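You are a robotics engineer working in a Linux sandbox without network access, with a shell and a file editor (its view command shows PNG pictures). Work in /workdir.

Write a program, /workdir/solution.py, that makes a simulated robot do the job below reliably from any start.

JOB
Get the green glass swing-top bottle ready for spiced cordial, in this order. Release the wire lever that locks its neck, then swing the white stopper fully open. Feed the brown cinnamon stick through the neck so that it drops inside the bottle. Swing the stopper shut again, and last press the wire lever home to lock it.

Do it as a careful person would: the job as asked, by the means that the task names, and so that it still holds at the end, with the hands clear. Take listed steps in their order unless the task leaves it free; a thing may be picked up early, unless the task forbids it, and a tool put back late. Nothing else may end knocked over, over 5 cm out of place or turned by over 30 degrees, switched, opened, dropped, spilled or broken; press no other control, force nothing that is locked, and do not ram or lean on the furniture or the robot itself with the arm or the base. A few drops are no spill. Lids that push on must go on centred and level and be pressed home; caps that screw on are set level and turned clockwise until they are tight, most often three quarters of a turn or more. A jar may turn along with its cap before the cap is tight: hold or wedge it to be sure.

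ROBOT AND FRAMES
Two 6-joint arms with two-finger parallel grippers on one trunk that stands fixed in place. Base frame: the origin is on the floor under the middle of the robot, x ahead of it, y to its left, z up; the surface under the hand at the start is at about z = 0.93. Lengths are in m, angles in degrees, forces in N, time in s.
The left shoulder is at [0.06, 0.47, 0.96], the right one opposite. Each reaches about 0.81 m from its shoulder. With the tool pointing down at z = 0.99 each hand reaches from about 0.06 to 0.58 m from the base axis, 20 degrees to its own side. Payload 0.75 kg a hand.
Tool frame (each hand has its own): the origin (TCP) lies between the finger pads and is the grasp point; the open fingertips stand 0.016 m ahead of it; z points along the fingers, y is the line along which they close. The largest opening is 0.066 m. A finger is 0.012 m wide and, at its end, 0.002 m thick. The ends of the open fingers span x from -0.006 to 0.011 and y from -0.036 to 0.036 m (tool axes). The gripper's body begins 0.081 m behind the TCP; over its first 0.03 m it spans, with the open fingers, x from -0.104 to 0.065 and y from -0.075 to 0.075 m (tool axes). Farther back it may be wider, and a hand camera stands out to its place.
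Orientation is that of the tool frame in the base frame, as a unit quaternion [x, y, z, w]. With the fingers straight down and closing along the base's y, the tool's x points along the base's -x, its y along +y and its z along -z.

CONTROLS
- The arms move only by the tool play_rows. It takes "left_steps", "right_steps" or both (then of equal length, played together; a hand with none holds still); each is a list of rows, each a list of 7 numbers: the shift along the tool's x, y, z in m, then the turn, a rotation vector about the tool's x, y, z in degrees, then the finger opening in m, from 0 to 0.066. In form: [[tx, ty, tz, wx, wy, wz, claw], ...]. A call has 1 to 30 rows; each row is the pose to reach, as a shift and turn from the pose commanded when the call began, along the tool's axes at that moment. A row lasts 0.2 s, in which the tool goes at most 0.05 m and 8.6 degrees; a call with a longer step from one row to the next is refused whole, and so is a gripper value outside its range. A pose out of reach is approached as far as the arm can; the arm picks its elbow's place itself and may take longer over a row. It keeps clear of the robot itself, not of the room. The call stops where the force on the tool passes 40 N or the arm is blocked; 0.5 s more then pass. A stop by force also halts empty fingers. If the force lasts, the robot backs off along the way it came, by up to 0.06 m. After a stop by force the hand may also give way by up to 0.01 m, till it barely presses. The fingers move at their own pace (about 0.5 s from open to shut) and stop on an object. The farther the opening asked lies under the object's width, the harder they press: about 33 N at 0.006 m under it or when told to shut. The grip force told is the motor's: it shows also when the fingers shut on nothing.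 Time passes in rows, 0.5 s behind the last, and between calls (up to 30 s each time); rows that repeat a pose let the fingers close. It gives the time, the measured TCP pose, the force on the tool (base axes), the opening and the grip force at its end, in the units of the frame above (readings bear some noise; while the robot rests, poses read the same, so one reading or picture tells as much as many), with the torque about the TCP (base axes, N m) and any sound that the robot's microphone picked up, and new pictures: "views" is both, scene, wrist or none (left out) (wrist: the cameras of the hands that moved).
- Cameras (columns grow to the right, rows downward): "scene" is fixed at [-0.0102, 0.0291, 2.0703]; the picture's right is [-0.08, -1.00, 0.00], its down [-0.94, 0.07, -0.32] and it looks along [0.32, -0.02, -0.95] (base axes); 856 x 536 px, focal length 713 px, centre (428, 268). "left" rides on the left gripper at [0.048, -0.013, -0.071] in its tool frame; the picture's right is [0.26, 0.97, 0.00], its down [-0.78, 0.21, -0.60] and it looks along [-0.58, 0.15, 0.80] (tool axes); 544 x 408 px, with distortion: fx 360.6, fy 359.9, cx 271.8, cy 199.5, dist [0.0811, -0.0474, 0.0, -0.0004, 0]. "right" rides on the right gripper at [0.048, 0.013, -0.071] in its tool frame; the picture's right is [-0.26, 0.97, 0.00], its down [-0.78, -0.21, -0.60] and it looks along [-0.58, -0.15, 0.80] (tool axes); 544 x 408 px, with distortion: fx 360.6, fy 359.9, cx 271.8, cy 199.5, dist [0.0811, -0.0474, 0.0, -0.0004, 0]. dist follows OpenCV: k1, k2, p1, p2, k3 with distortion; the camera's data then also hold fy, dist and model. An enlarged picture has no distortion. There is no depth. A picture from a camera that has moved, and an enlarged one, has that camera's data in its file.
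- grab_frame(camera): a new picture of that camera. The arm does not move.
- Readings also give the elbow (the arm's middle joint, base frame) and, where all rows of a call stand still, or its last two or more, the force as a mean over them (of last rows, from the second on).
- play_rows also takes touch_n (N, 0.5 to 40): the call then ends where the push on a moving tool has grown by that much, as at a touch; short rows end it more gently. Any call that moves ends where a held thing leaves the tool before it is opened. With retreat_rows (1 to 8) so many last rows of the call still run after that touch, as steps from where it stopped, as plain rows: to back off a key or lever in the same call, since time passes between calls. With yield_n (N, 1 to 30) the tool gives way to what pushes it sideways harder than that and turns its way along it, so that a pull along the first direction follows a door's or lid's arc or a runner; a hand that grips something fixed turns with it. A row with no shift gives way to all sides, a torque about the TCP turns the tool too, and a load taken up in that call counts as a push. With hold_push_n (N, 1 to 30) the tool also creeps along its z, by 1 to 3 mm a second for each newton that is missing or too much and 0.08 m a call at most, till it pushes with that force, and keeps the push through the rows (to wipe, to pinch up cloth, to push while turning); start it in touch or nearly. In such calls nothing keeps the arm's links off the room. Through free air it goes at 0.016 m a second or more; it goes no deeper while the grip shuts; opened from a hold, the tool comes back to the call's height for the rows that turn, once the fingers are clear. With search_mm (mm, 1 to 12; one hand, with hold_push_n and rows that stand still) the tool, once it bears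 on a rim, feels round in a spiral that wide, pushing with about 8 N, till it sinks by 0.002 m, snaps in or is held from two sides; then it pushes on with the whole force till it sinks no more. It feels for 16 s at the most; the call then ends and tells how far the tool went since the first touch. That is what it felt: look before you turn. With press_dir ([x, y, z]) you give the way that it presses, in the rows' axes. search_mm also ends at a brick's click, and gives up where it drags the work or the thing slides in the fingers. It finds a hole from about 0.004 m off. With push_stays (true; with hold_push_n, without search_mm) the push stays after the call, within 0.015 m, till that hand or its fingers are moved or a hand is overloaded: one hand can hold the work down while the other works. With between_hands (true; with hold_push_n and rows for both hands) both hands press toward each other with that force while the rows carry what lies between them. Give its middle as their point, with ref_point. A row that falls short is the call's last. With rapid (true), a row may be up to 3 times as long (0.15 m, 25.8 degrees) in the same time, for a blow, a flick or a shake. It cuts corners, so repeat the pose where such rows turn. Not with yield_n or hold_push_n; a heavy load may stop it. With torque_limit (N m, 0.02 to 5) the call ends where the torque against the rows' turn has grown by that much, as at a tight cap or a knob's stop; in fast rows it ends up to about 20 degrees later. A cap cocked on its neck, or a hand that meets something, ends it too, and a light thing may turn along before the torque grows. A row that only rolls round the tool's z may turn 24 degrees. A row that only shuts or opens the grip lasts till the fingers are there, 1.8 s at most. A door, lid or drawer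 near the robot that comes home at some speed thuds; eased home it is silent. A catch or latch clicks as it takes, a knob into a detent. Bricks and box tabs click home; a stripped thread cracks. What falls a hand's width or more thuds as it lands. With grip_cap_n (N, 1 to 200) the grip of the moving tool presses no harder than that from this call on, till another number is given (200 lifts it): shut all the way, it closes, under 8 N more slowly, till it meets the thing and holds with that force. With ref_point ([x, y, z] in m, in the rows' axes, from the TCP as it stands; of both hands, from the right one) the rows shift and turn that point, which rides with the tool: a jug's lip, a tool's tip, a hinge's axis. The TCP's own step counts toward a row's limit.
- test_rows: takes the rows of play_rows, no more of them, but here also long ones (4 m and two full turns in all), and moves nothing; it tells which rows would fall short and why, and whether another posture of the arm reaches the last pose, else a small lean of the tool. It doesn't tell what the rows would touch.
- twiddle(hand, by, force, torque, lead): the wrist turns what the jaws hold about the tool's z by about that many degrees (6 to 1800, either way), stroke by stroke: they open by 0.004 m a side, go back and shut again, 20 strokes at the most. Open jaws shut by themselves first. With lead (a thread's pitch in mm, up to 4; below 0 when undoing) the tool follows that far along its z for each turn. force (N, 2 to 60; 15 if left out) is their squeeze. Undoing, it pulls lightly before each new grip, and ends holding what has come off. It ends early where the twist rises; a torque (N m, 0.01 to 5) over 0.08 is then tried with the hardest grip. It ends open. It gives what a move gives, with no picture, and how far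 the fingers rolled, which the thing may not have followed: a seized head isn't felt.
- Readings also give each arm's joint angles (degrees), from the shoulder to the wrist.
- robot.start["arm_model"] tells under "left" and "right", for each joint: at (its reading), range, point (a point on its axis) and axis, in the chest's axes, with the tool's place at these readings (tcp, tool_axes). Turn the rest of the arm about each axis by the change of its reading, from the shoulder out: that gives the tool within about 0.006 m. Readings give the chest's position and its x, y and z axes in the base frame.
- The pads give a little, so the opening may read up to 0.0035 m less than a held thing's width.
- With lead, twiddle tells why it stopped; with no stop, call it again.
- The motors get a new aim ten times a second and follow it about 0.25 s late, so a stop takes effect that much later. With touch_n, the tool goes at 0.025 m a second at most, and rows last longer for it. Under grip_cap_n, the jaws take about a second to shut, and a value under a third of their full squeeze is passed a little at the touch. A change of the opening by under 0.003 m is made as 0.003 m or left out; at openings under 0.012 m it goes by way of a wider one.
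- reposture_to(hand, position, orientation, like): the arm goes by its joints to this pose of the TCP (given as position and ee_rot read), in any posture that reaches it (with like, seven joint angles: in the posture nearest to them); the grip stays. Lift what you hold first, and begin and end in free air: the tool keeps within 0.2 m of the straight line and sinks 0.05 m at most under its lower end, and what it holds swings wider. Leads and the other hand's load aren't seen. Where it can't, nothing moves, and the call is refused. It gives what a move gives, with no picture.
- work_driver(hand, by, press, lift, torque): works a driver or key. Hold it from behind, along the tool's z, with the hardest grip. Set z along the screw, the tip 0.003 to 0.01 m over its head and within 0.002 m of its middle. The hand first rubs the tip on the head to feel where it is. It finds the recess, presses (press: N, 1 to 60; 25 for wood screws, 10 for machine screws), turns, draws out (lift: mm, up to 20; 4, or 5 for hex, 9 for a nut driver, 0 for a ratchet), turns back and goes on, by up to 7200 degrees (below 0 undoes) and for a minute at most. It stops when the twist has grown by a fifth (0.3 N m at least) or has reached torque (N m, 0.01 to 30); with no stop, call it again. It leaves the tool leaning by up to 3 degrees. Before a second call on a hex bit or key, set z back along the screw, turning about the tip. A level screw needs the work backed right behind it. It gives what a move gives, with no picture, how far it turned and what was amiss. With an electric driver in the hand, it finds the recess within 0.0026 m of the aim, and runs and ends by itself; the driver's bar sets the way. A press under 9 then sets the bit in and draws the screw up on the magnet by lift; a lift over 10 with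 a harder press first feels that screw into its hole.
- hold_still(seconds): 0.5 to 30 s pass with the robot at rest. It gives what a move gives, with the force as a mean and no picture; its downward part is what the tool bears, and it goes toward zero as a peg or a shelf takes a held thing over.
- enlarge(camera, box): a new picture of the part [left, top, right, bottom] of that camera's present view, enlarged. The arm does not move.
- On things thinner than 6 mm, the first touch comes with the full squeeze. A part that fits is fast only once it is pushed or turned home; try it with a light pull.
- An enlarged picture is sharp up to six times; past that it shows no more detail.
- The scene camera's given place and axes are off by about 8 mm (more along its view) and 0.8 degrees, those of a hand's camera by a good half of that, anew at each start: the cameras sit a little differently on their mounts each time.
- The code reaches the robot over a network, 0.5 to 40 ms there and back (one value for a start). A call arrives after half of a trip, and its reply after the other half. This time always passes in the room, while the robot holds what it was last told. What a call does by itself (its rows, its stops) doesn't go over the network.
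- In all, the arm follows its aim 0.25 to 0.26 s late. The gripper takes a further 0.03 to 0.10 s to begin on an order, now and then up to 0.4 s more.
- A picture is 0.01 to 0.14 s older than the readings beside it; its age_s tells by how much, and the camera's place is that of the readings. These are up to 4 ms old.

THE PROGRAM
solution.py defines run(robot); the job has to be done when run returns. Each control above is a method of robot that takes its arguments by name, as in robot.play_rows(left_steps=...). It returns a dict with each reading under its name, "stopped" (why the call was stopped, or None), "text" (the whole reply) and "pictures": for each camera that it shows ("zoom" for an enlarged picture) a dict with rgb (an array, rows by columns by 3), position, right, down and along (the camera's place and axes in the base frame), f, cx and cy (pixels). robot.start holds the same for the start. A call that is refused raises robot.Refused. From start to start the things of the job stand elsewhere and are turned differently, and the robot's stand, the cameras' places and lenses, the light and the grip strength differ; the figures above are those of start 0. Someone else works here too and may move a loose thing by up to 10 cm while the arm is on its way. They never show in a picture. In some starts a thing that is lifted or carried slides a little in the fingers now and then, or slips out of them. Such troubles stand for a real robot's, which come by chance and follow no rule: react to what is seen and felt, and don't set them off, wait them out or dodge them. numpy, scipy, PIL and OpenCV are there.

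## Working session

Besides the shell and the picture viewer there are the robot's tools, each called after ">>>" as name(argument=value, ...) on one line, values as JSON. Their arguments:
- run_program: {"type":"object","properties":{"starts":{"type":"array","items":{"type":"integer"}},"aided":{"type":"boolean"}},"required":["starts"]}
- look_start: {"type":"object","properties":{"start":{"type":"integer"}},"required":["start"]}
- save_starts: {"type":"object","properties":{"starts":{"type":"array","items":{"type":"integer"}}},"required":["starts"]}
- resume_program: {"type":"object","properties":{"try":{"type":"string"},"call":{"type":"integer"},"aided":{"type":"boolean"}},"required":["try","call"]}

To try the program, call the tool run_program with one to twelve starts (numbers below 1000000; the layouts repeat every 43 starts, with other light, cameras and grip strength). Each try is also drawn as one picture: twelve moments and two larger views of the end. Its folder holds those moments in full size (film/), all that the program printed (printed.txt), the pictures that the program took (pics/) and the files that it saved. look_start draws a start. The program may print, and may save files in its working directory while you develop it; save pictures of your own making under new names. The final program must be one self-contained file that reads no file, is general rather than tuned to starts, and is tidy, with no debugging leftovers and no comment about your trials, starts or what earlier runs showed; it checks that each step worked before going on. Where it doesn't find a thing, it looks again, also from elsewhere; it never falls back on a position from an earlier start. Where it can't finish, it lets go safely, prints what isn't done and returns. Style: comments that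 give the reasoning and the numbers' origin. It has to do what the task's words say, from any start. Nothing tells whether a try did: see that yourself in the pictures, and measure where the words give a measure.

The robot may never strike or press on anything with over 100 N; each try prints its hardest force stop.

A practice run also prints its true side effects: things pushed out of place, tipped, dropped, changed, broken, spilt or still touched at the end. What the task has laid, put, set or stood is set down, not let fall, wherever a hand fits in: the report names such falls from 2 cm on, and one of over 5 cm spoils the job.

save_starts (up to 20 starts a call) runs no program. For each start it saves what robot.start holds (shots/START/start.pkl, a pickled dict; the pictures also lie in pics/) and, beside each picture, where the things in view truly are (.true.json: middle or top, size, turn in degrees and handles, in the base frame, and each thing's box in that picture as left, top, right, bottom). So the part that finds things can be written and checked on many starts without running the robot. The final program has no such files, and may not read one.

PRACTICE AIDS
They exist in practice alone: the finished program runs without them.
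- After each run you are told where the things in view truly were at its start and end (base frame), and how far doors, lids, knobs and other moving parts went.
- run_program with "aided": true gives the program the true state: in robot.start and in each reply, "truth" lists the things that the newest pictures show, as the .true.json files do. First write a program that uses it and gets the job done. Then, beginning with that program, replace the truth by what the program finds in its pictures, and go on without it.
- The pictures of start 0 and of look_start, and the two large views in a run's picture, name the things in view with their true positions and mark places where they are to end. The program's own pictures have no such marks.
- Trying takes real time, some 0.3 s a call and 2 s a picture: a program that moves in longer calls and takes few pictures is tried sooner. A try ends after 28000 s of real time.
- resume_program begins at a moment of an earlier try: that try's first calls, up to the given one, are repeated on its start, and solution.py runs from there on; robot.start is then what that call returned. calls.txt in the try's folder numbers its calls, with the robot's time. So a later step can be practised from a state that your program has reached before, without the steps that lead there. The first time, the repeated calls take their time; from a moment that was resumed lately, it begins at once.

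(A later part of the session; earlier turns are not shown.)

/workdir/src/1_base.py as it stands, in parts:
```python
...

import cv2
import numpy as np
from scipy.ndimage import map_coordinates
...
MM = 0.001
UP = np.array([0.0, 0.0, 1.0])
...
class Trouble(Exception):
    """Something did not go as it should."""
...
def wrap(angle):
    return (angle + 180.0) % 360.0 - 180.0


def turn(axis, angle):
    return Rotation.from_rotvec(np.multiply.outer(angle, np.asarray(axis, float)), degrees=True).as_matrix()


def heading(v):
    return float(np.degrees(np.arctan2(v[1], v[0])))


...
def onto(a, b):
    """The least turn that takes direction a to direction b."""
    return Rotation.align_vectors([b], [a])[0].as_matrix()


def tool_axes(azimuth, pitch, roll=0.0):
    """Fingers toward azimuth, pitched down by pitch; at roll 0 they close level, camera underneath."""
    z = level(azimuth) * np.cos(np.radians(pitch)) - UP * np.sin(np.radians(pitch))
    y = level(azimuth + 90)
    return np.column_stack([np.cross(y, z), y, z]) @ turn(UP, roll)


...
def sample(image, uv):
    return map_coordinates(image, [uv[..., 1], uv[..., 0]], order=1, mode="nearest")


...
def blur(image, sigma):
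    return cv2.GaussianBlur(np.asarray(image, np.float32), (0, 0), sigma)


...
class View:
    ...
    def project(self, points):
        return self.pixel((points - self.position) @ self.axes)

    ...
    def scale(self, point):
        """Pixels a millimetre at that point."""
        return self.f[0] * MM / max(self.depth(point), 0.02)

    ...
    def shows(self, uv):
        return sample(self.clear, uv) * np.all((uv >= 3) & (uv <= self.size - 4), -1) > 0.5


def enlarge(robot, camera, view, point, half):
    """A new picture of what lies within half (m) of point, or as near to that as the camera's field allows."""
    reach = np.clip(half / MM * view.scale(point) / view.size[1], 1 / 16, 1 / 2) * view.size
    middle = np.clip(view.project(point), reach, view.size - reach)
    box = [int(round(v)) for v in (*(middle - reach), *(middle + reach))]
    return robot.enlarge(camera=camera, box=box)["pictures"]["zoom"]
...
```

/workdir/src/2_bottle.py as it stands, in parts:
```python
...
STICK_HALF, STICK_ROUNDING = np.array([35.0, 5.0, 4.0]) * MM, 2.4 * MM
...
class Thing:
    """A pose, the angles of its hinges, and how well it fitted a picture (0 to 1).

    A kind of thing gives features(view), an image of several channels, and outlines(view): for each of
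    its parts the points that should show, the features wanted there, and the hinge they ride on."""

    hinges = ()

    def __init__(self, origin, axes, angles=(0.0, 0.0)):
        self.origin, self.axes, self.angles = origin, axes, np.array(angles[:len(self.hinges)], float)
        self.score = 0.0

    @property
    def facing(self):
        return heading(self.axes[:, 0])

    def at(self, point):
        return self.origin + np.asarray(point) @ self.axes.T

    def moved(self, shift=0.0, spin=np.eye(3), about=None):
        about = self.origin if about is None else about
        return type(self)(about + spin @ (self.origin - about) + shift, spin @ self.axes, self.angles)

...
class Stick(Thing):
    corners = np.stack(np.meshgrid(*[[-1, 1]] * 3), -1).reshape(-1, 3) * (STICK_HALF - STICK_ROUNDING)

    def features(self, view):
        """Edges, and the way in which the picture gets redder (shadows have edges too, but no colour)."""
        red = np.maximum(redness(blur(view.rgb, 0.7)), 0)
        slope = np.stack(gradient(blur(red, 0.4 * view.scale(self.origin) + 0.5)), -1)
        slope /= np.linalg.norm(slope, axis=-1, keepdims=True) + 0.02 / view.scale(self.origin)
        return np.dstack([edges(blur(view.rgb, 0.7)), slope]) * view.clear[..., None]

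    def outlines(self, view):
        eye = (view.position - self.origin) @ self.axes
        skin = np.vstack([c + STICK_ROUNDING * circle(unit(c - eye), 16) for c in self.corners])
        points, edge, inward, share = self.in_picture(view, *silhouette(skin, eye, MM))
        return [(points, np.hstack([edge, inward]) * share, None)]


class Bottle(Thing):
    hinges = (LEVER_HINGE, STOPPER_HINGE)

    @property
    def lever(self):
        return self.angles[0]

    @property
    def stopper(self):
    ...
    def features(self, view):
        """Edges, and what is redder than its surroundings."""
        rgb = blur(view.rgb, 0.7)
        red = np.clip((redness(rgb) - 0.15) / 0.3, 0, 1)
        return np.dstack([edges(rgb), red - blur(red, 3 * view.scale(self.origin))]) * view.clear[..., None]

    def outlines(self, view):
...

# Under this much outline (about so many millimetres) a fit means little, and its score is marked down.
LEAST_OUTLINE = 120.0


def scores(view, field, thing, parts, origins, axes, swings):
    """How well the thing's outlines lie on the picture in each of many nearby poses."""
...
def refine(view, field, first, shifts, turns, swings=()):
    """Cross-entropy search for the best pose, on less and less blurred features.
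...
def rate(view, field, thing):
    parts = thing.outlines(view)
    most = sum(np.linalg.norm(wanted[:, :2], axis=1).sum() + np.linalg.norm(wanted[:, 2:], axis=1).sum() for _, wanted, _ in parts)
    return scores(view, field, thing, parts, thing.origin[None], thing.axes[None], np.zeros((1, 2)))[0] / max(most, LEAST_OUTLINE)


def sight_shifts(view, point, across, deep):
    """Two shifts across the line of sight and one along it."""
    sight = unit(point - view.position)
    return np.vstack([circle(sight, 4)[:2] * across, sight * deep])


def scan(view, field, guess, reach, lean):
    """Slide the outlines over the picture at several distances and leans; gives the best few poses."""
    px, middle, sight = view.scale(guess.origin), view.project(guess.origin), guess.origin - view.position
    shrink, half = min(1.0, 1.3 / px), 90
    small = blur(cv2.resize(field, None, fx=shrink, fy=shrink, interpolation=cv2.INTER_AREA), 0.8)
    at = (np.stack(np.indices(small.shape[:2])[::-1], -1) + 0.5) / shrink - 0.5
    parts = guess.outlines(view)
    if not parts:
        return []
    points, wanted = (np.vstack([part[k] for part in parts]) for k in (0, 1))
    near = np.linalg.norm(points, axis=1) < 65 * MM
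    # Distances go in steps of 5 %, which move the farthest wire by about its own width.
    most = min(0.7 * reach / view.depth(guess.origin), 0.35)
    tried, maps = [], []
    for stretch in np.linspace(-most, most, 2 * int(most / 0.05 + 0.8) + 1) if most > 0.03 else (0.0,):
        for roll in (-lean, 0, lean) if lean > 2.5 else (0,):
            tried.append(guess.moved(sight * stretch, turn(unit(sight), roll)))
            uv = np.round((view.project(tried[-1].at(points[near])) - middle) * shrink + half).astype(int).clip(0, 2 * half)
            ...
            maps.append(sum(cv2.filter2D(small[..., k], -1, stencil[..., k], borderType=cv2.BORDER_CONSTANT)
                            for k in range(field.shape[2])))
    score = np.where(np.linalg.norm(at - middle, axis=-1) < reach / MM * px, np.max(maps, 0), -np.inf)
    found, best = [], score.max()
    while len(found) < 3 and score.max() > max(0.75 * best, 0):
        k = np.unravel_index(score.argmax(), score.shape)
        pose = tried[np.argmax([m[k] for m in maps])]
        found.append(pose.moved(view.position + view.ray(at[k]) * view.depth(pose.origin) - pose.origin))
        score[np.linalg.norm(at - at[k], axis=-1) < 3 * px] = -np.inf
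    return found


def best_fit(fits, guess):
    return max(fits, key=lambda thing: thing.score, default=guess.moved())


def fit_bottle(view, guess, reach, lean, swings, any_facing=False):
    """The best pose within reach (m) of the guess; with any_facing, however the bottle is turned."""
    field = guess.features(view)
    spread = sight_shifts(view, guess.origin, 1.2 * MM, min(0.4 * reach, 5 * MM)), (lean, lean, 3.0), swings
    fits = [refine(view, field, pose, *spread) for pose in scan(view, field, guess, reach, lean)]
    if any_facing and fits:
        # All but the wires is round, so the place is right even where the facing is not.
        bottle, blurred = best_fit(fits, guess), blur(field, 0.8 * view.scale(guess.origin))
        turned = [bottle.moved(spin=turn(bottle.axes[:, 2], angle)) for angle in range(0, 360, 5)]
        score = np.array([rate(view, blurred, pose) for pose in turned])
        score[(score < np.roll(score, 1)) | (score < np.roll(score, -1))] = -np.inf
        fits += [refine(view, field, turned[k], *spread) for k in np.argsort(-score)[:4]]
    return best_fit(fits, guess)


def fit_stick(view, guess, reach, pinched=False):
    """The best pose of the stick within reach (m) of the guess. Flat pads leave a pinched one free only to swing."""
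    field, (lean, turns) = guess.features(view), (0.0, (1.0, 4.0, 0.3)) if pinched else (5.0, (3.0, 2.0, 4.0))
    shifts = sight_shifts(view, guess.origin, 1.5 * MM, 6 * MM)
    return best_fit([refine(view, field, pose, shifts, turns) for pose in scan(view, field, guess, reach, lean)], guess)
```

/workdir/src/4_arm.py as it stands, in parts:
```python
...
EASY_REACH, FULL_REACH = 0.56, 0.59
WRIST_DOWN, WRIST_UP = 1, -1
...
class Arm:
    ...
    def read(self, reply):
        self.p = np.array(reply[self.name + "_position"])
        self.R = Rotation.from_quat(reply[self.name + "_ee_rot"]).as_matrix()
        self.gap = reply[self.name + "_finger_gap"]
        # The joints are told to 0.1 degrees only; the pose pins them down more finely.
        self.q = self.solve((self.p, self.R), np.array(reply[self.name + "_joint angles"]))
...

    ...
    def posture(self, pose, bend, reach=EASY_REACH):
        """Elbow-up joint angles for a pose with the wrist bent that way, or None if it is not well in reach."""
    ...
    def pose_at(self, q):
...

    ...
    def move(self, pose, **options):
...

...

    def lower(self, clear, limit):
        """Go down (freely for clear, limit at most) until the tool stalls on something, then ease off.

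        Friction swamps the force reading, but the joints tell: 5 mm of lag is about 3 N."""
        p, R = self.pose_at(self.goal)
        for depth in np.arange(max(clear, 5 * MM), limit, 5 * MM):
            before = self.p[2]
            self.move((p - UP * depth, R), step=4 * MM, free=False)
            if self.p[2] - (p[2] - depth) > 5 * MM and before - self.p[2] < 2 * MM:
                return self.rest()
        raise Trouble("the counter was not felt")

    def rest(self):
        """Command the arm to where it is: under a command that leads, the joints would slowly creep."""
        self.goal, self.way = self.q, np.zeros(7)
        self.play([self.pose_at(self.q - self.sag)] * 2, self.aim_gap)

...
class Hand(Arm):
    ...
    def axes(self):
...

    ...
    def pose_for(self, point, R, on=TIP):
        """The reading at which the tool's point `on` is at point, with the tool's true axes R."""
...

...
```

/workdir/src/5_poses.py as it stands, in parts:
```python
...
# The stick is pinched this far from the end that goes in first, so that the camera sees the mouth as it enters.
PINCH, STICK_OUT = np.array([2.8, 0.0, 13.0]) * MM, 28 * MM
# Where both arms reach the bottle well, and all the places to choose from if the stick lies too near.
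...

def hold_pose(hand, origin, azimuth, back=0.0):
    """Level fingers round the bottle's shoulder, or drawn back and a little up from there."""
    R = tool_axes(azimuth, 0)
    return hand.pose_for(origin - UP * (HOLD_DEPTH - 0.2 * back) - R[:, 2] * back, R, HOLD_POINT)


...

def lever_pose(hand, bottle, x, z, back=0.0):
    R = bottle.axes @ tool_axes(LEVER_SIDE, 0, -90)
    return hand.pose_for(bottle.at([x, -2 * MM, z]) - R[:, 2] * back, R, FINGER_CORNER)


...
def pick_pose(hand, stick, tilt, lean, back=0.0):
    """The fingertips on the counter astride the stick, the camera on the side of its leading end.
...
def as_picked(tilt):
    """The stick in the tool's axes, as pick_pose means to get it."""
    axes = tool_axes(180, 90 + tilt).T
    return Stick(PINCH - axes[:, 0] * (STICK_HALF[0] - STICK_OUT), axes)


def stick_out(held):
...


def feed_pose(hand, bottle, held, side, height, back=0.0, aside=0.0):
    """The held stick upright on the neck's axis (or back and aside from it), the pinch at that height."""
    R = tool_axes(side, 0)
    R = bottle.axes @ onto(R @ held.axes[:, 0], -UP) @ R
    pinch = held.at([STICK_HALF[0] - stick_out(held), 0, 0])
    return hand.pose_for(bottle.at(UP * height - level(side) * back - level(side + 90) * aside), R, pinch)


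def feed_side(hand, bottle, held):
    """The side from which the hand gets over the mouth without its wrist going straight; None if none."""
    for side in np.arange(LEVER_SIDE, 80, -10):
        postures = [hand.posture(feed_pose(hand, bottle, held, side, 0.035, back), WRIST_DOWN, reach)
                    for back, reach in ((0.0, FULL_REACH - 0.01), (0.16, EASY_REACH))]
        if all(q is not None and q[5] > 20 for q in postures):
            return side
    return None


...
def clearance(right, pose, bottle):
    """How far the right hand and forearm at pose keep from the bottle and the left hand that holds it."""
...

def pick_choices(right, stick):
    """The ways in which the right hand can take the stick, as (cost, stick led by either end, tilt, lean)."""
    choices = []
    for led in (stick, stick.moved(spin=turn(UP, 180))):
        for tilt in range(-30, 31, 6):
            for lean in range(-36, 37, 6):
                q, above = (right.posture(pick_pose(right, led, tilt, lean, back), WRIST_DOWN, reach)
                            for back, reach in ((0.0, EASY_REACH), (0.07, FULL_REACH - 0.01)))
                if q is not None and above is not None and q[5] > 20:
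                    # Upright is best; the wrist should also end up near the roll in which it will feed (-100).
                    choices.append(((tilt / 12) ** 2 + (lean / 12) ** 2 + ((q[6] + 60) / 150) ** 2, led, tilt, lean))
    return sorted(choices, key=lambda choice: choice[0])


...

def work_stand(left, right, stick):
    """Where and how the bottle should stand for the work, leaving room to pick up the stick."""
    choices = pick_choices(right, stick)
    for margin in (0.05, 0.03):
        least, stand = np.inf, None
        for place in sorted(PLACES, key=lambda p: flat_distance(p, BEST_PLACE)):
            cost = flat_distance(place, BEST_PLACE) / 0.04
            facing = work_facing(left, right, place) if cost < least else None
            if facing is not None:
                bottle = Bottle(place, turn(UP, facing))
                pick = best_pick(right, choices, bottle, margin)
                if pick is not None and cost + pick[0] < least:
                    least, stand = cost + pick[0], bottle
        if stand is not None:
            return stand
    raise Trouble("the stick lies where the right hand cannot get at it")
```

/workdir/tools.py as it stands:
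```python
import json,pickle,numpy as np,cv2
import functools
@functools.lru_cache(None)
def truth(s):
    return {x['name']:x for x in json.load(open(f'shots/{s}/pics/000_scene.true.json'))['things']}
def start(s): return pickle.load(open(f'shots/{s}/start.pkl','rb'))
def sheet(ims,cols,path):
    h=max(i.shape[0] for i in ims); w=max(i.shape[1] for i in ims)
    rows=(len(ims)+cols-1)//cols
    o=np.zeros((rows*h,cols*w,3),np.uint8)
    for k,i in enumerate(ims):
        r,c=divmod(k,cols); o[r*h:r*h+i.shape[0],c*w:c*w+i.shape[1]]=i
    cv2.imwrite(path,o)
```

View /workdir/tmp/a.png

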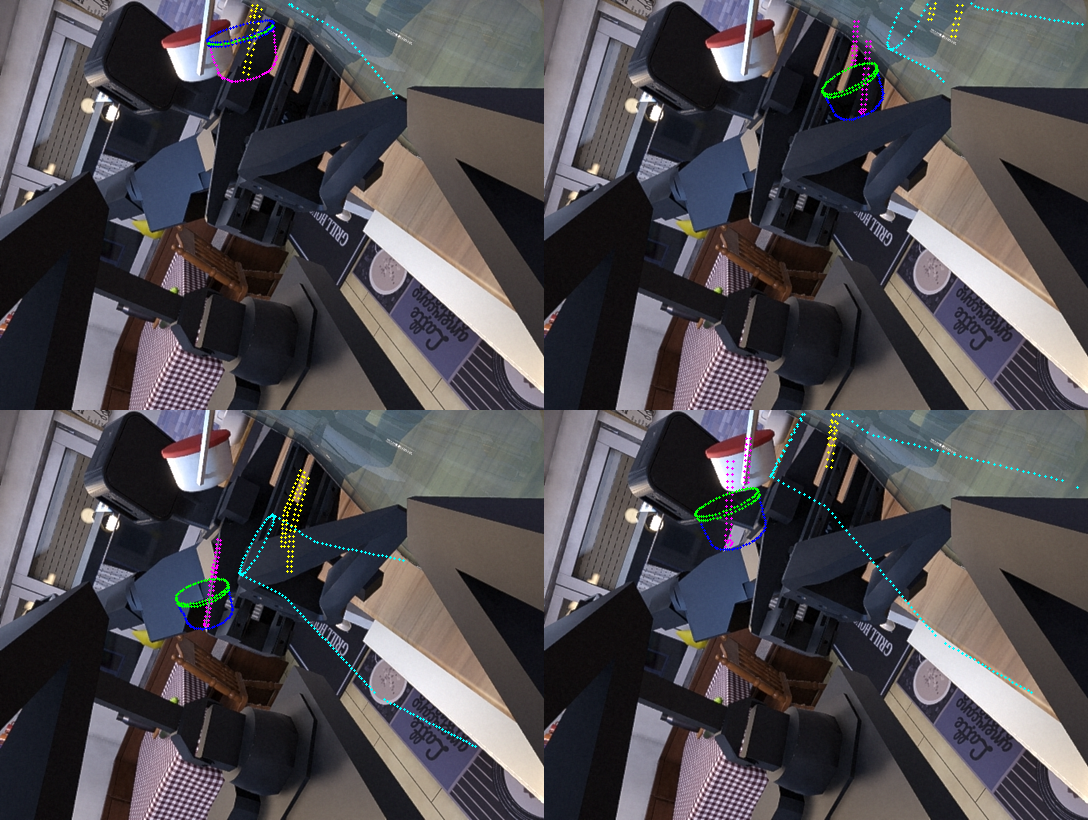

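```bash
cd /workdir; cp -r src old/src_020; python - <<'E'
s=open('src/2_bottle.py').read()
def rep(a,b):
    global s
    assert a in s,a
    s=s.replace(a,b)
rep('''    hinges = ()

    def __init__''','''    hinges = ()
    # Under this much outline (about so many millimetres) a fit means little, and its score is marked down.
    least_outline = 120.0

    def __init__''')
rep('''# Under this much outline (about so many millimetres) a fit means little, and its score is marked down.
LEAST_OUTLINE = 120.0


''','')
rep('''    most = sum(np.linalg.norm(wanted[:, :2], axis=1).sum() + np.linalg.norm(wanted[:, 2:], axis=1).sum() for _, wanted, _ in parts)
    return scores(view, field, thing, parts, thing.origin[None], thing.axes[None], np.zeros((1, 2)))[0] / max(most, LEAST_OUTLINE)
''','''    most = sum(np.linalg.norm(half, axis=1).sum() for _, wanted, _ in parts for half in np.hsplit(wanted, [2]))
    score = scores(view, field, thing, parts, thing.origin[None], thing.axes[None], np.zeros((1, 2)))[0]
    return score / max(most, thing.least_outline)
''')
rep('''    corners = np.stack(np.meshgrid(*[[-1, 1]] * 3), -1).reshape(-1, 3) * (STICK_HALF - STICK_ROUNDING)
''','''    corners = np.stack(np.meshgrid(*[[-1, 1]] * 3), -1).reshape(-1, 3) * (STICK_HALF - STICK_ROUNDING)
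    # How far a guess may be out: in its lean in the picture, and in its turns about its own axes.
    lean, turns = 5.0, (3.0, 2.0, 4.0)
''')
rep('''class Bottle(Thing):''','''class HeldStick(Stick):
    """Between the flat pads it is free only to swing about y, and it may be seen end on."""

    lean, turns, least_outline = 0.0, (1.0, 3.0, 0.4), 80.0


class Bottle(Thing):''')
old=s[s.index('def scan('):s.index('    points, wanted = (np.vstack([part[k]')]
rep(old,'''def scan(view, field, guess, reach, lean):
    """Slide the outlines over the picture at several distances and leans; gives the best few poses."""
    px, middle, sight = view.scale(guess.origin), view.project(guess.origin), guess.origin - view.position
    # At 1.3 pixels a millimetre, with a margin: the thing's origin may lie outside the picture.
    shrink, half, margin = min(1.0, 1.3 / px), 90, 40
    small = blur(cv2.resize(field, None, fx=shrink, fy=shrink, interpolation=cv2.INTER_AREA), 0.8)
    small = np.pad(small, [(margin, margin)] * 2 + [(0, 0)])
    at = (np.stack(np.indices(small.shape[:2])[::-1], -1) - margin + 0.5) / shrink - 0.5
    parts = guess.outlines(view.boundless())
''')
old=s[s.index('def fit_bottle('):]
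rep(old,'''def fit_bottle(view, guess, reach, lean, swings, any_facing=False):
    """The best pose within reach (m) of the guess; with any_facing, however the bottle is turned."""
    field = guess.features(view)
    spread = sight_shifts(view, guess.origin, 1.2 * MM, min(0.4 * reach, 5 * MM)), (lean, lean, 3.0), swings
    # Shut, all but the wires is round, so the scan finds the place even where the facing is wrong.
    spins = range(0, 360, 30) if any_facing and guess.stopper > 30 else [0]
    poses = [pose for spin in spins for pose in scan(view, field, guess.moved(spin=turn(UP, spin)), reach, lean)]
    fits = [refine(view, field, pose, *spread) for pose in sorted(poses, key=lambda pose: -pose.score)[:4]]
    if any_facing and fits:
        bottle, blurred = best_fit(fits, guess), blur(field, 0.8 * view.scale(guess.origin))
        turned = [bottle.moved(spin=turn(bottle.axes[:, 2], angle)) for angle in range(0, 360, 5)]
        score = np.array([rate(view, blurred, pose) for pose in turned])
        score[(score < np.roll(score, 1)) | (score < np.roll(score, -1))] = -np.inf
        fits += [refine(view, field, turned[k], *spread) for k in np.argsort(-score)[:4]]
    return best_fit(fits, guess)


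def fit_stick(view, guess, reach):
    """The best pose of the stick within reach (m) of the guess."""
    field, shifts = guess.features(view), sight_shifts(view, guess.origin, 1.5 * MM, 6 * MM)
    poses = scan(view, field, guess, reach, guess.lean)
    return best_fit([refine(view, field, pose, shifts, guess.turns) for pose in poses], guess)


''')
rep('''        score[np.linalg.norm(at - at[k], axis=-1) < 3 * px] = -np.inf
''','''        found[-1].score = score[k]
        score[np.linalg.norm(at - at[k], axis=-1) < 3 * px] = -np.inf
''')
open('src/2_bottle.py','w').write(s)

s=open('src/1_base.py').read()
rep('''        return sample(self.clear, uv) * np.all((uv >= 3) & (uv <= self.size - 4), -1) > 0.5
''','''        return sample(self.clear, uv) * np.all((uv >= 3) & (uv <= self.size - 4), -1) > 0.5

    def boundless(self):
        """The same camera with no edges to its picture and nothing in its way."""
        view = copy.copy(self)
        view.shows = lambda uv: np.ones(uv.shape[:-1], bool)
        return view
''')
rep('import cv2\n','import copy\n\nimport cv2\n')
open('src/1_base.py','w').write(s)

s=open('src/4_arm.py').read()
old=s[s.index('    def lower('):s.index('    def rest(')]
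rep(old,'''    def lower(self, limit):
        """Go down by that much at most; gives whether the tool stalled on something, which it then presses.

        Friction swamps the force reading, but the joints tell: they lag up to 6 mm by themselves
        and about 5 mm more for each 3 N."""
        p, R = self.pose_at(self.goal)
        for depth in np.arange(10 * MM, limit + 5 * MM, 5 * MM).clip(0, limit):
            before = self.p[2]
            self.move((p - UP * depth, R), step=4 * MM, free=False)
            if self.p[2] - (p[2] - depth) > 8 * MM and before - self.p[2] < 2 * MM:
                return True
        return False

    def land(self, limit):
        if not self.lower(limit):
            raise Trouble("the counter was not felt")

''')
open('src/4_arm.py','w').write(s)

s=open('src/5_poses.py').read()
rep("np.array([2.8, 0.0, 13.0]) * MM, 28 * MM","np.array([2.8, 0.0, 13.0]) * MM, 25 * MM")
rep("    return Stick(PINCH - axes[:, 0]","    return HeldStick(PINCH - axes[:, 0]")
old=s[s.index('def feed_pose('):s.index('def feed_side(')]
rep(old,'''def feed_pose(hand, bottle, held, side, height, back=0.0, aside=0.0):
    """The held stick upright on the neck's axis with the pinch at that height, or back and aside from there."""
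    R = tool_axes(side, 0)
    R = bottle.axes @ onto(R @ held.axes[:, 0], -UP) @ R
    pinch = held.at([STICK_HALF[0] - stick_out(held), 0, 0])
    return hand.pose_for(bottle.at(UP * height) - R[:, 2] * back - R[:, 1] * aside, R, pinch)


''')
old=s[s.index('def pick_choices('):s.index('def work_stand(')]
rep(old,'''def reaches_down(right, led, tilt, lean, reach):
    """The posture for that pick, if the arm has room to come down to it and keeps its wrist bent."""
    q, above = (right.posture(pick_pose(right, led, tilt, lean, back), WRIST_DOWN, most)
                for back, most in ((0.0, reach), (0.07, FULL_REACH)))
    return q if q is not None and above is not None and q[5] > 20 else None


def pick_choices(right, stick):
    """The ways to take the stick for feeding, best first. Leaning more, the upper finger would miss it."""
    choices = []
    for led in (stick, stick.moved(spin=turn(UP, 180))):
        for tilt, lean in itertools.product(range(-12, 19, 6), range(-12, 13, 6)):
            q = reaches_down(right, led, tilt, lean, EASY_REACH)
            if q is not None:
                # Upright is best; the wrist should also end up near the roll in which it will feed (-100).
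                choices.append(Pick((tilt / 12) ** 2 + (lean / 9) ** 2 + ((q[6] + 60) / 150) ** 2, led, tilt, lean, "lift"))
    return sorted(choices, key=lambda pick: pick.cost)


def fetch_choices(right, stick):
    """The ways to draw a far stick nearer, best first: pinched, or raked by open fingers set down behind it.

    Tilted by more than 45 degrees, the camera would meet the counter."""
    choices = []
    for spin in (0, 90, 180, 270):
        led, how = stick.moved(spin=turn(UP, spin)), "rake" if spin % 180 else "drag"
        if how == "rake":
            led = led.moved(-led.axes[:, 0] * (STICK_HALF[0] - STICK_OUT + 0.025))
        if abs(wrap(led.facing - heading(right.shoulder - stick.origin))) < 55:
            for tilt, lean in itertools.product(range(-45, 1, 5), (0,) if how == "rake" else (-12, 0, 12)):
                for strain, reach in enumerate((EASY_REACH, EASY_REACH + 0.015, FULL_REACH)):
                    if reaches_down(right, led, tilt, lean, reach) is not None:
                        choices.append(Pick(4 * strain + (tilt / 25) ** 2 + (lean / 9) ** 2, led, tilt, lean, how))
    return sorted(choices, key=lambda pick: pick.cost)


def stick_choices(right, stick):
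    return pick_choices(right, stick) or fetch_choices(right, stick)


def best_pick(right, choices, bottle, margin):
    return next((pick for pick in choices if clearance(right, pick_pose(right, *pick[1:4]), bottle) > margin
                 and (pick.how != "lift" or feed_side(right, bottle, as_picked(pick.tilt)) is not None)), None)


''')
rep("    choices = pick_choices(right, stick)\n    for margin","    choices = stick_choices(right, stick)\n    for margin")
rep("cost + pick[0] < least:\n                    least, stand = cost + pick[0], bottle","cost + pick.cost < least:\n                    least, stand = cost + pick.cost, bottle")
rep('''

def hold_pose(''','''# A way to get at the stick; led is the stick (or where one would lie between the fingers) with its leading end ahead.
Pick = collections.namedtuple("Pick", "cost led tilt lean how")


def hold_pose(''')
rep('''def lever_pose(''','''def hold_standoff(hand, origin):
    """From where to come at a bottle: straight from the shoulder if it can be, and from far enough
    to clear it even if it has been moved by 10 cm."""
    straight = heading(origin - hand.shoulder)
    for back, swivel in itertools.product((0.16, 0.12, 0.08), (0, 10, 20, 30, 40)):
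        pose = hold_pose(hand, origin, straight - swivel * hand.inward, back)
        q = hand.posture(pose, WRIST_UP, FULL_REACH)
        if q is not None and q[5] < -10:
            return pose
    raise Trouble("the bottle is out of reach")


def lever_pose(''')
open('src/5_poses.py','w').write(s)
s=open('src/1_base.py').read()
rep('import copy\n','import collections\nimport copy\nimport itertools\n')
open('src/1_base.py','w').write(s)
E
cat t3.py; sed -n '/def hold_range/,/return None/p' src/5_poses.py | head -3; python - <<'E'
import sys; sys.path.insert(0,'/workdir')
from tools import *
import numpy as np
R=[];B=[]
for s in range(43):
    T=truth(s);T={x['name']:x for x in (T['things'] if isinstance(T,dict) and 'things' in T else T)} if not isinstance(T,dict) or 'things' in T else T
    c=np.array(T['cinnamon stick']['centre']);b=np.array(T['apple bottle']['centre'])
    R.append(np.hypot(c[0]-.06,c[1]+.47));B.append((np.hypot(b[0]-.06,b[1]-.47),np.hypot(b[0]-.06,b[1]+.47)))
print(np.sort(R).round(2));print(np.sort(B,0).T.round(2))
E
```

```text
from dbg import *
import time
class Rb: start=start(0)
L,R=Hand(Rb,'left'),Hand(Rb,'right')
for s in range(43):
    T=truth(s);t=T['cinnamon stick'];k=Stick(np.array(t['centre']),turn(UP,t['yaw']+90));t0=time.time()
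    try: b=work_stand(L,R,k)
    except Trouble as e: print(s,e);continue
    c=best_pick(R,pick_choices(R,k),b,0.02);P=pick_pose(R,*c[1:]);q=R.posture(P,1);held=as_picked(c[2]);side=feed_side(R,b,held)
    # clearance on the ways
    qa=R.posture(pick_pose(R,*c[1:],0.07),1,FULL_REACH);ql=R.posture((P[0]+UP*0.02-P[1][:,2]*0.04,P[1]),1,0.6);qs=R.posture(feed_pose(R,b,held,side,0.035,0.16),1,FULL_REACH)
    w1=[R.pose_at(R.tucked(1)*(1-u)+qa*u) for u in np.linspace(0,1,20)];w2=[R.pose_at(ql*(1-u)+qs*u) for u in np.linspace(0,1,20)]
    mill=np.array(T['coffee mill crank']['centre'])+[0,0.056,0] if 'coffee mill crank' in T else None
    def mc(p):
        loc=((np.array([[*mill[:2],z] for z in (0.96,1.0,1.04,1.06)])-p[0])@p[1])[:,None];B=HAND_BOXES.copy();B[1,1,0]=0.065;B[1,0,2]=-0.24
        return np.linalg.norm(loc-np.clip(loc,B[:,0],B[:,1]),axis=-1).min()-0.07
    print(s,b.origin[:2],round(b.facing),'tilt',c[2],'lean',c[3],'J7',q[6].round(),'side',side,'clr %.3f %.3f %.3f'%(clearance(R,P,b),min(clearance(R,p,b) for p in w1),min(clearance(R,p,b) for p in w2)),'z %.3f'%min(p[0][2] for p in w2),'' if mill is None else 'mill %.2f'%min(mc(p) for p in w1+w2+[P]),'%.0fs'%(time.time()-t0))
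def hold_range(hand, origin):
    """The least and greatest heading in which the hand can hold a bottle there, keeping to its own side."""
    for reach in (EASY_REACH, FULL_REACH - 0.005):
[0.34 0.36 0.38 0.39 0.39 0.41 0.41 0.42 0.42 0.43 0.44 0.44 0.44 0.45
 0.45 0.46 0.47 0.47 0.48 0.48 0.48 0.49 0.5  0.52 0.52 0.53 0.53 0.53
 0.54 0.54 0.55 0.56 0.57 0.58 0.58 0.58 0.58 0.59 0.61 0.62 0.62 0.62
 0.64]
[[0.48 0.48 0.49 0.5  0.52 0.55 0.55 0.55 0.55 0.55 0.57 0.57 0.57 0.58
  0.58 0.58 0.58 0.58 0.59 0.59 0.59 0.6  0.6  0.6  0.6  0.6  0.61 0.61
  0.61 0.61 0.61 0.61 0.62 0.62 0.62 0.63 0.63 0.64 0.64 0.64 0.66 0.71
  0.75]
 [0.53 0.53 0.55 0.58 0.58 0.58 0.59 0.61 0.61 0.62 0.62 0.63 0.63 0.64
  0.64 0.64 0.64 0.64 0.64 0.65 0.65 0.65 0.65 0.65 0.66 0.66 0.67 0.67
  0.67 0.69 0.69 0.69 0.69 0.7  0.71 0.72 0.73 0.73 0.73 0.75 0.8  0.82
  0.84]]
```

```bash
cd /workdir; ls; wc -l src/*; cat build.sh; cat src/1_base.py
```

```text
__pycache__
build.sh
bundle.py
core.py
dbg.py
fing.py
fing2.py
lib.py
old
pics
runs
shots
solution.py
src
start0
t1.py
t2.py
t3.py
t4.py
t5.py
t6.py
tmp
tools.py
tune.py
  235 src/1_base.py
  282 src/2_bottle.py
   58 src/3_search.py
  257 src/4_arm.py
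  201 src/5_poses.py
  458 src/6_job.py
 1491 total
cat src/[0-9]*.py > core.py
"""Unlock and open a swing-top bottle, drop a cinnamon stick into it, then shut and lock it again.

Neither arm reaches the bottle from above, so both work on it from the side. The left hand stands the
bottle where the right one can get at its lever, and steadies it. The right hand works the lever and the
stopper and brings the stick. In the end the bottle is put back as it stood.

The arms' readings are off by more than the job allows, so each fine move is aimed with that hand's own
camera, by fitting an outline model of the bottle or the stick to its picture.
"""

import collections
import copy
import itertools

import cv2
import numpy as np
from scipy.ndimage import map_coordinates
from scipy.optimize import least_squares
from scipy.spatial.transform import Rotation

# Lengths are in metres and angles in degrees.
MM = 0.001
UP = np.array([0.0, 0.0, 1.0])
COUNTER_Z = 0.93
FULL_GAP = 0.066


class Trouble(Exception):
    """Something did not go as it should."""


# ---------------------------------------------------------------- geometry

def unit(v):
    v = np.asarray(v, float)
    return v / np.linalg.norm(v, axis=-1, keepdims=True)


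def wrap(angle):
    return (angle + 180.0) % 360.0 - 180.0


def turn(axis, angle):
    return Rotation.from_rotvec(np.multiply.outer(angle, np.asarray(axis, float)), degrees=True).as_matrix()


def heading(v):
    return float(np.degrees(np.arctan2(v[1], v[0])))


def rise(v):
    return float(np.degrees(np.arctan2(v[2], np.hypot(v[0], v[1]))))


def level(azimuth):
    return np.array([np.cos(np.radians(azimuth)), np.sin(np.radians(azimuth)), 0.0])


def flat_distance(a, b):
    return np.linalg.norm((a - b)[..., :2], axis=-1)


def onto(a, b):
    """The least turn that takes direction a to direction b."""
    return Rotation.align_vectors([b], [a])[0].as_matrix()


def tool_axes(azimuth, pitch, roll=0.0):
    """Fingers toward azimuth, pitched down by pitch; at roll 0 they close level, camera underneath."""
    z = level(azimuth) * np.cos(np.radians(pitch)) - UP * np.sin(np.radians(pitch))
    y = level(azimuth + 90)
    return np.column_stack([np.cross(y, z), y, z]) @ turn(UP, roll)


def circle(normal, count):
    """Unit vectors evenly spread round normal."""
    a = unit(np.cross(normal, [1.0, 0.0, 0.0] if abs(normal[2]) > 0.5 else UP))
    t = np.linspace(0, 2 * np.pi, count, endpoint=False)[:, None]
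    return np.cos(t) * a + np.sin(t) * np.cross(normal, a)


def along(corners, spacing):
    """Evenly spaced points on the line through these corners, and its direction at each."""
    length = np.r_[0, np.cumsum(np.linalg.norm(np.diff(corners, axis=0), axis=1))]
    t = np.arange(spacing / 2, length[-1], spacing)
    behind, points, ahead = (np.stack([np.interp(t + d, length, c) for c in np.transpose(corners)], 1)
                             for d in (-spacing / 2, 0, spacing / 2))
    return points, unit(ahead - behind)


# ---------------------------------------------------------------- pictures

def sample(image, uv):
    return map_coordinates(image, [uv[..., 1], uv[..., 0]], order=1, mode="nearest")


def look_up(image, uv):
    uv = uv.astype(np.float32)
    return cv2.remap(image, uv[..., 0], uv[..., 1], cv2.INTER_LINEAR, borderMode=cv2.BORDER_CONSTANT)


def blur(image, sigma):
    return cv2.GaussianBlur(np.asarray(image, np.float32), (0, 0), sigma)


def gradient(image):
    return cv2.Sobel(image, -1, 1, 0, scale=0.125), cv2.Sobel(image, -1, 0, 1, scale=0.125)


def redness(rgb):
    """About 0 for grey and green, 0.2 for the wood, 0.4 for cinnamon and 0.6 for the gasket, in any light."""
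    return (rgb[..., 0] - np.maximum(rgb[..., 1], rgb[..., 2])) / (rgb[..., 0] + 15)


def edges(rgb):
    """The edge's direction at each pixel as a doubled angle. Any clear edge has a length near 1,
    light on dark or dark on light, since glass and bright wire take their look from the room."""
    gx, gy = gradient(np.log(rgb + 20))
    xx, xy, yy = (gx * gx).sum(2), (gx * gy).sum(2), (gy * gy).sum(2)
    strength = np.sqrt(xx + yy)
    return np.stack([xx - yy, 2 * xy], -1) / ((strength + 1e-6) * (strength + 0.06))[..., None]


class View:
    """A picture with its camera, whose axes are right, down and along."""

    def __init__(self, pic, position=None, axes=None):
        self.rgb = pic["rgb"]
        self.position = np.asarray(pic["position"], float) if position is None else position
        self.axes = np.column_stack([pic["right"], pic["down"], pic["along"]]) if axes is None else axes
        self.f, self.centre = np.array([pic["f"], pic.get("fy", pic["f"])]), np.array([pic["cx"], pic["cy"]])
        self.dist = pic.get("dist")
        self.size = np.array(self.rgb.shape[1::-1])
        self.clear = np.ones(self.rgb.shape[:2], np.float32)

    def pixel(self, d):
        """Where a direction, in the camera's axes, falls in the picture."""
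        xy = d[..., :2] / np.maximum(d[..., 2:], 1e-3)
        if self.dist is not None:
            r2 = np.minimum((xy ** 2).sum(-1, keepdims=True), 1.5)
            xy = xy * (1 + r2 * (self.dist[0] + r2 * self.dist[1]))
        return self.centre + self.f * xy

    def project(self, points):
        return self.pixel((points - self.position) @ self.axes)

    def ray(self, uv):
        """The way from the camera to depth 1 at that pixel of an enlarged picture."""
        return self.axes @ np.r_[(uv - self.centre) / self.f, 1.0]

    def depth(self, point):
        return float((point - self.position) @ self.axes[:, 2])

    def scale(self, point):
        """Pixels a millimetre at that point."""
        return self.f[0] * MM / max(self.depth(point), 0.02)

    def on_plane(self, point, through, normal):
        """Where the line of sight through point meets that plane."""
        sight = point - self.position
        return self.position + sight * ((through - self.position) @ normal) / (sight @ normal)

    def hide(self, corners):
        """Mark the part of the picture that a convex body with these corners covers."""
        hull = cv2.convexHull(np.round(self.project(corners)).astype(np.int32))
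        cv2.fillConvexPoly(self.clear, hull, 0.0)
        cv2.polylines(self.clear, [hull], True, 0.0, int(2 * self.scale(corners[0])) + 1)

    def shows(self, uv):
        return sample(self.clear, uv) * np.all((uv >= 3) & (uv <= self.size - 4), -1) > 0.5

    def boundless(self):
        """The same camera with no edges to its picture and nothing in its way."""
        view = copy.copy(self)
        view.shows = lambda uv: np.ones(uv.shape[:-1], bool)
        return view


def enlarge(robot, camera, view, point, half):
    """A new picture of what lies within half (m) of point, or as near to that as the camera's field allows."""
    reach = np.clip(half / MM * view.scale(point) / view.size[1], 1 / 16, 1 / 2) * view.size
    middle = np.clip(view.project(point), reach, view.size - reach)
    box = [int(round(v)) for v in (*(middle - reach), *(middle + reach))]
    return robot.enlarge(camera=camera, box=box)["pictures"]["zoom"]


# ---------------------------------------------------------------- hand cameras

# A finger as the hand's camera sees it (tool axes, y from its pad): the four corners of its outline near
# the tip, measured in the cameras' pictures, and the same edges drawn on to where they leave the picture.
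FINGER_OUTLINE = np.array([[12.5, 13.6, -10.0], [7.9, 0.4, 16.0], [-2.2, 0.0, 15.1], [-11.4, 2.6, -10.0]]) * MM
FINGER_BODY = np.vstack([FINGER_OUTLINE, np.array([[18.7, 31.4, -45], [-24.2, 6.2, -45], [-24.2, 31.4, -45]]) * MM])
TIP = np.array([2.8, 0.0, 16.0]) * MM


def nominal_mount(side):
    """The camera's place and axes on the right (1) or left (-1) tool, from the robot's description."""
    ahead = unit([-0.5765, -0.153 * side, 0.8025])
    down = unit(np.cross(ahead, [-0.2565 * side, 0.9665, 0.0]))
    return np.array([0.048, 0.0125 * side, -0.071]), np.column_stack([np.cross(down, ahead), down, ahead])


def fit_mount(pic, side):
    """Where the camera really sits (it is some 4 mm off), from the dark open fingers against the counter.

    Gives the mount and the share of the fingers' outline that agrees with it."""
    view = View(pic)
    place, axes = nominal_mount(side)
    fingers = [along(((FINGER_OUTLINE + [0, FULL_GAP / 2, 0]) * [1, s, 1])[::-s], 2 * MM) for s in (-1, 1)]
    points, runs = (np.vstack(v) for v in zip(*fingers))

    def pixels(x, pts=points):
        return view.pixel((pts - place - x[:3] * MM) @ axes @ turn(x[3:], 1))

    x = np.zeros(6)
    out = unit(pixels(x, points + runs * MM) - pixels(x))[:, ::-1] * [1, -1]
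    # First every shift within 16 mm, for the greatest step from dark to light across the outline.
    steps = np.arange(-16.0, 16.1)
    shifts = np.stack(np.meshgrid(steps, steps, steps[::2]), -1).reshape(-1, 3) @ axes.T
    uv = view.pixel((points[::2] - place - shifts[:, None] * MM) @ axes)
    light = np.log(blur(view.rgb, 1.5).max(2) + 10)
    step = sample(light, uv + 3 * out[::2]) - sample(light, uv - 3 * out[::2])
    x[:3] = shifts[np.clip(step, -0.5, 0.5).mean(1).argmax()]
    # Then shift and turn (the mount's turn is off by about half a degree) onto the nearest edges.
    light = blur(view.rgb, 0.8).max(2)
    for reach in (7, 4, 2.5):
        line = pixels(x)[:, None] + out[:, None] * np.arange(-reach, reach + 0.01, 0.25)[:, None]
        step = sample(light, line + out[:, None]) - sample(light, line - out[:, None])
        edge, weight = line[np.arange(len(line)), step.argmax(1)], np.clip(step.max(1) / 15, 0, 1)
        fit = least_squares(lambda x: np.r_[weight * ((pixels(x) - edge) * out).sum(1), x[3:] / 0.5],
                            x, loss="soft_l1", f_scale=0.7)
        x = fit.x
    return (place + x[:3] * MM, axes @ turn(x[3:], 1)), np.mean((np.abs(fit.fun[:-3]) < 1.2) & (weight > 0.5))
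```

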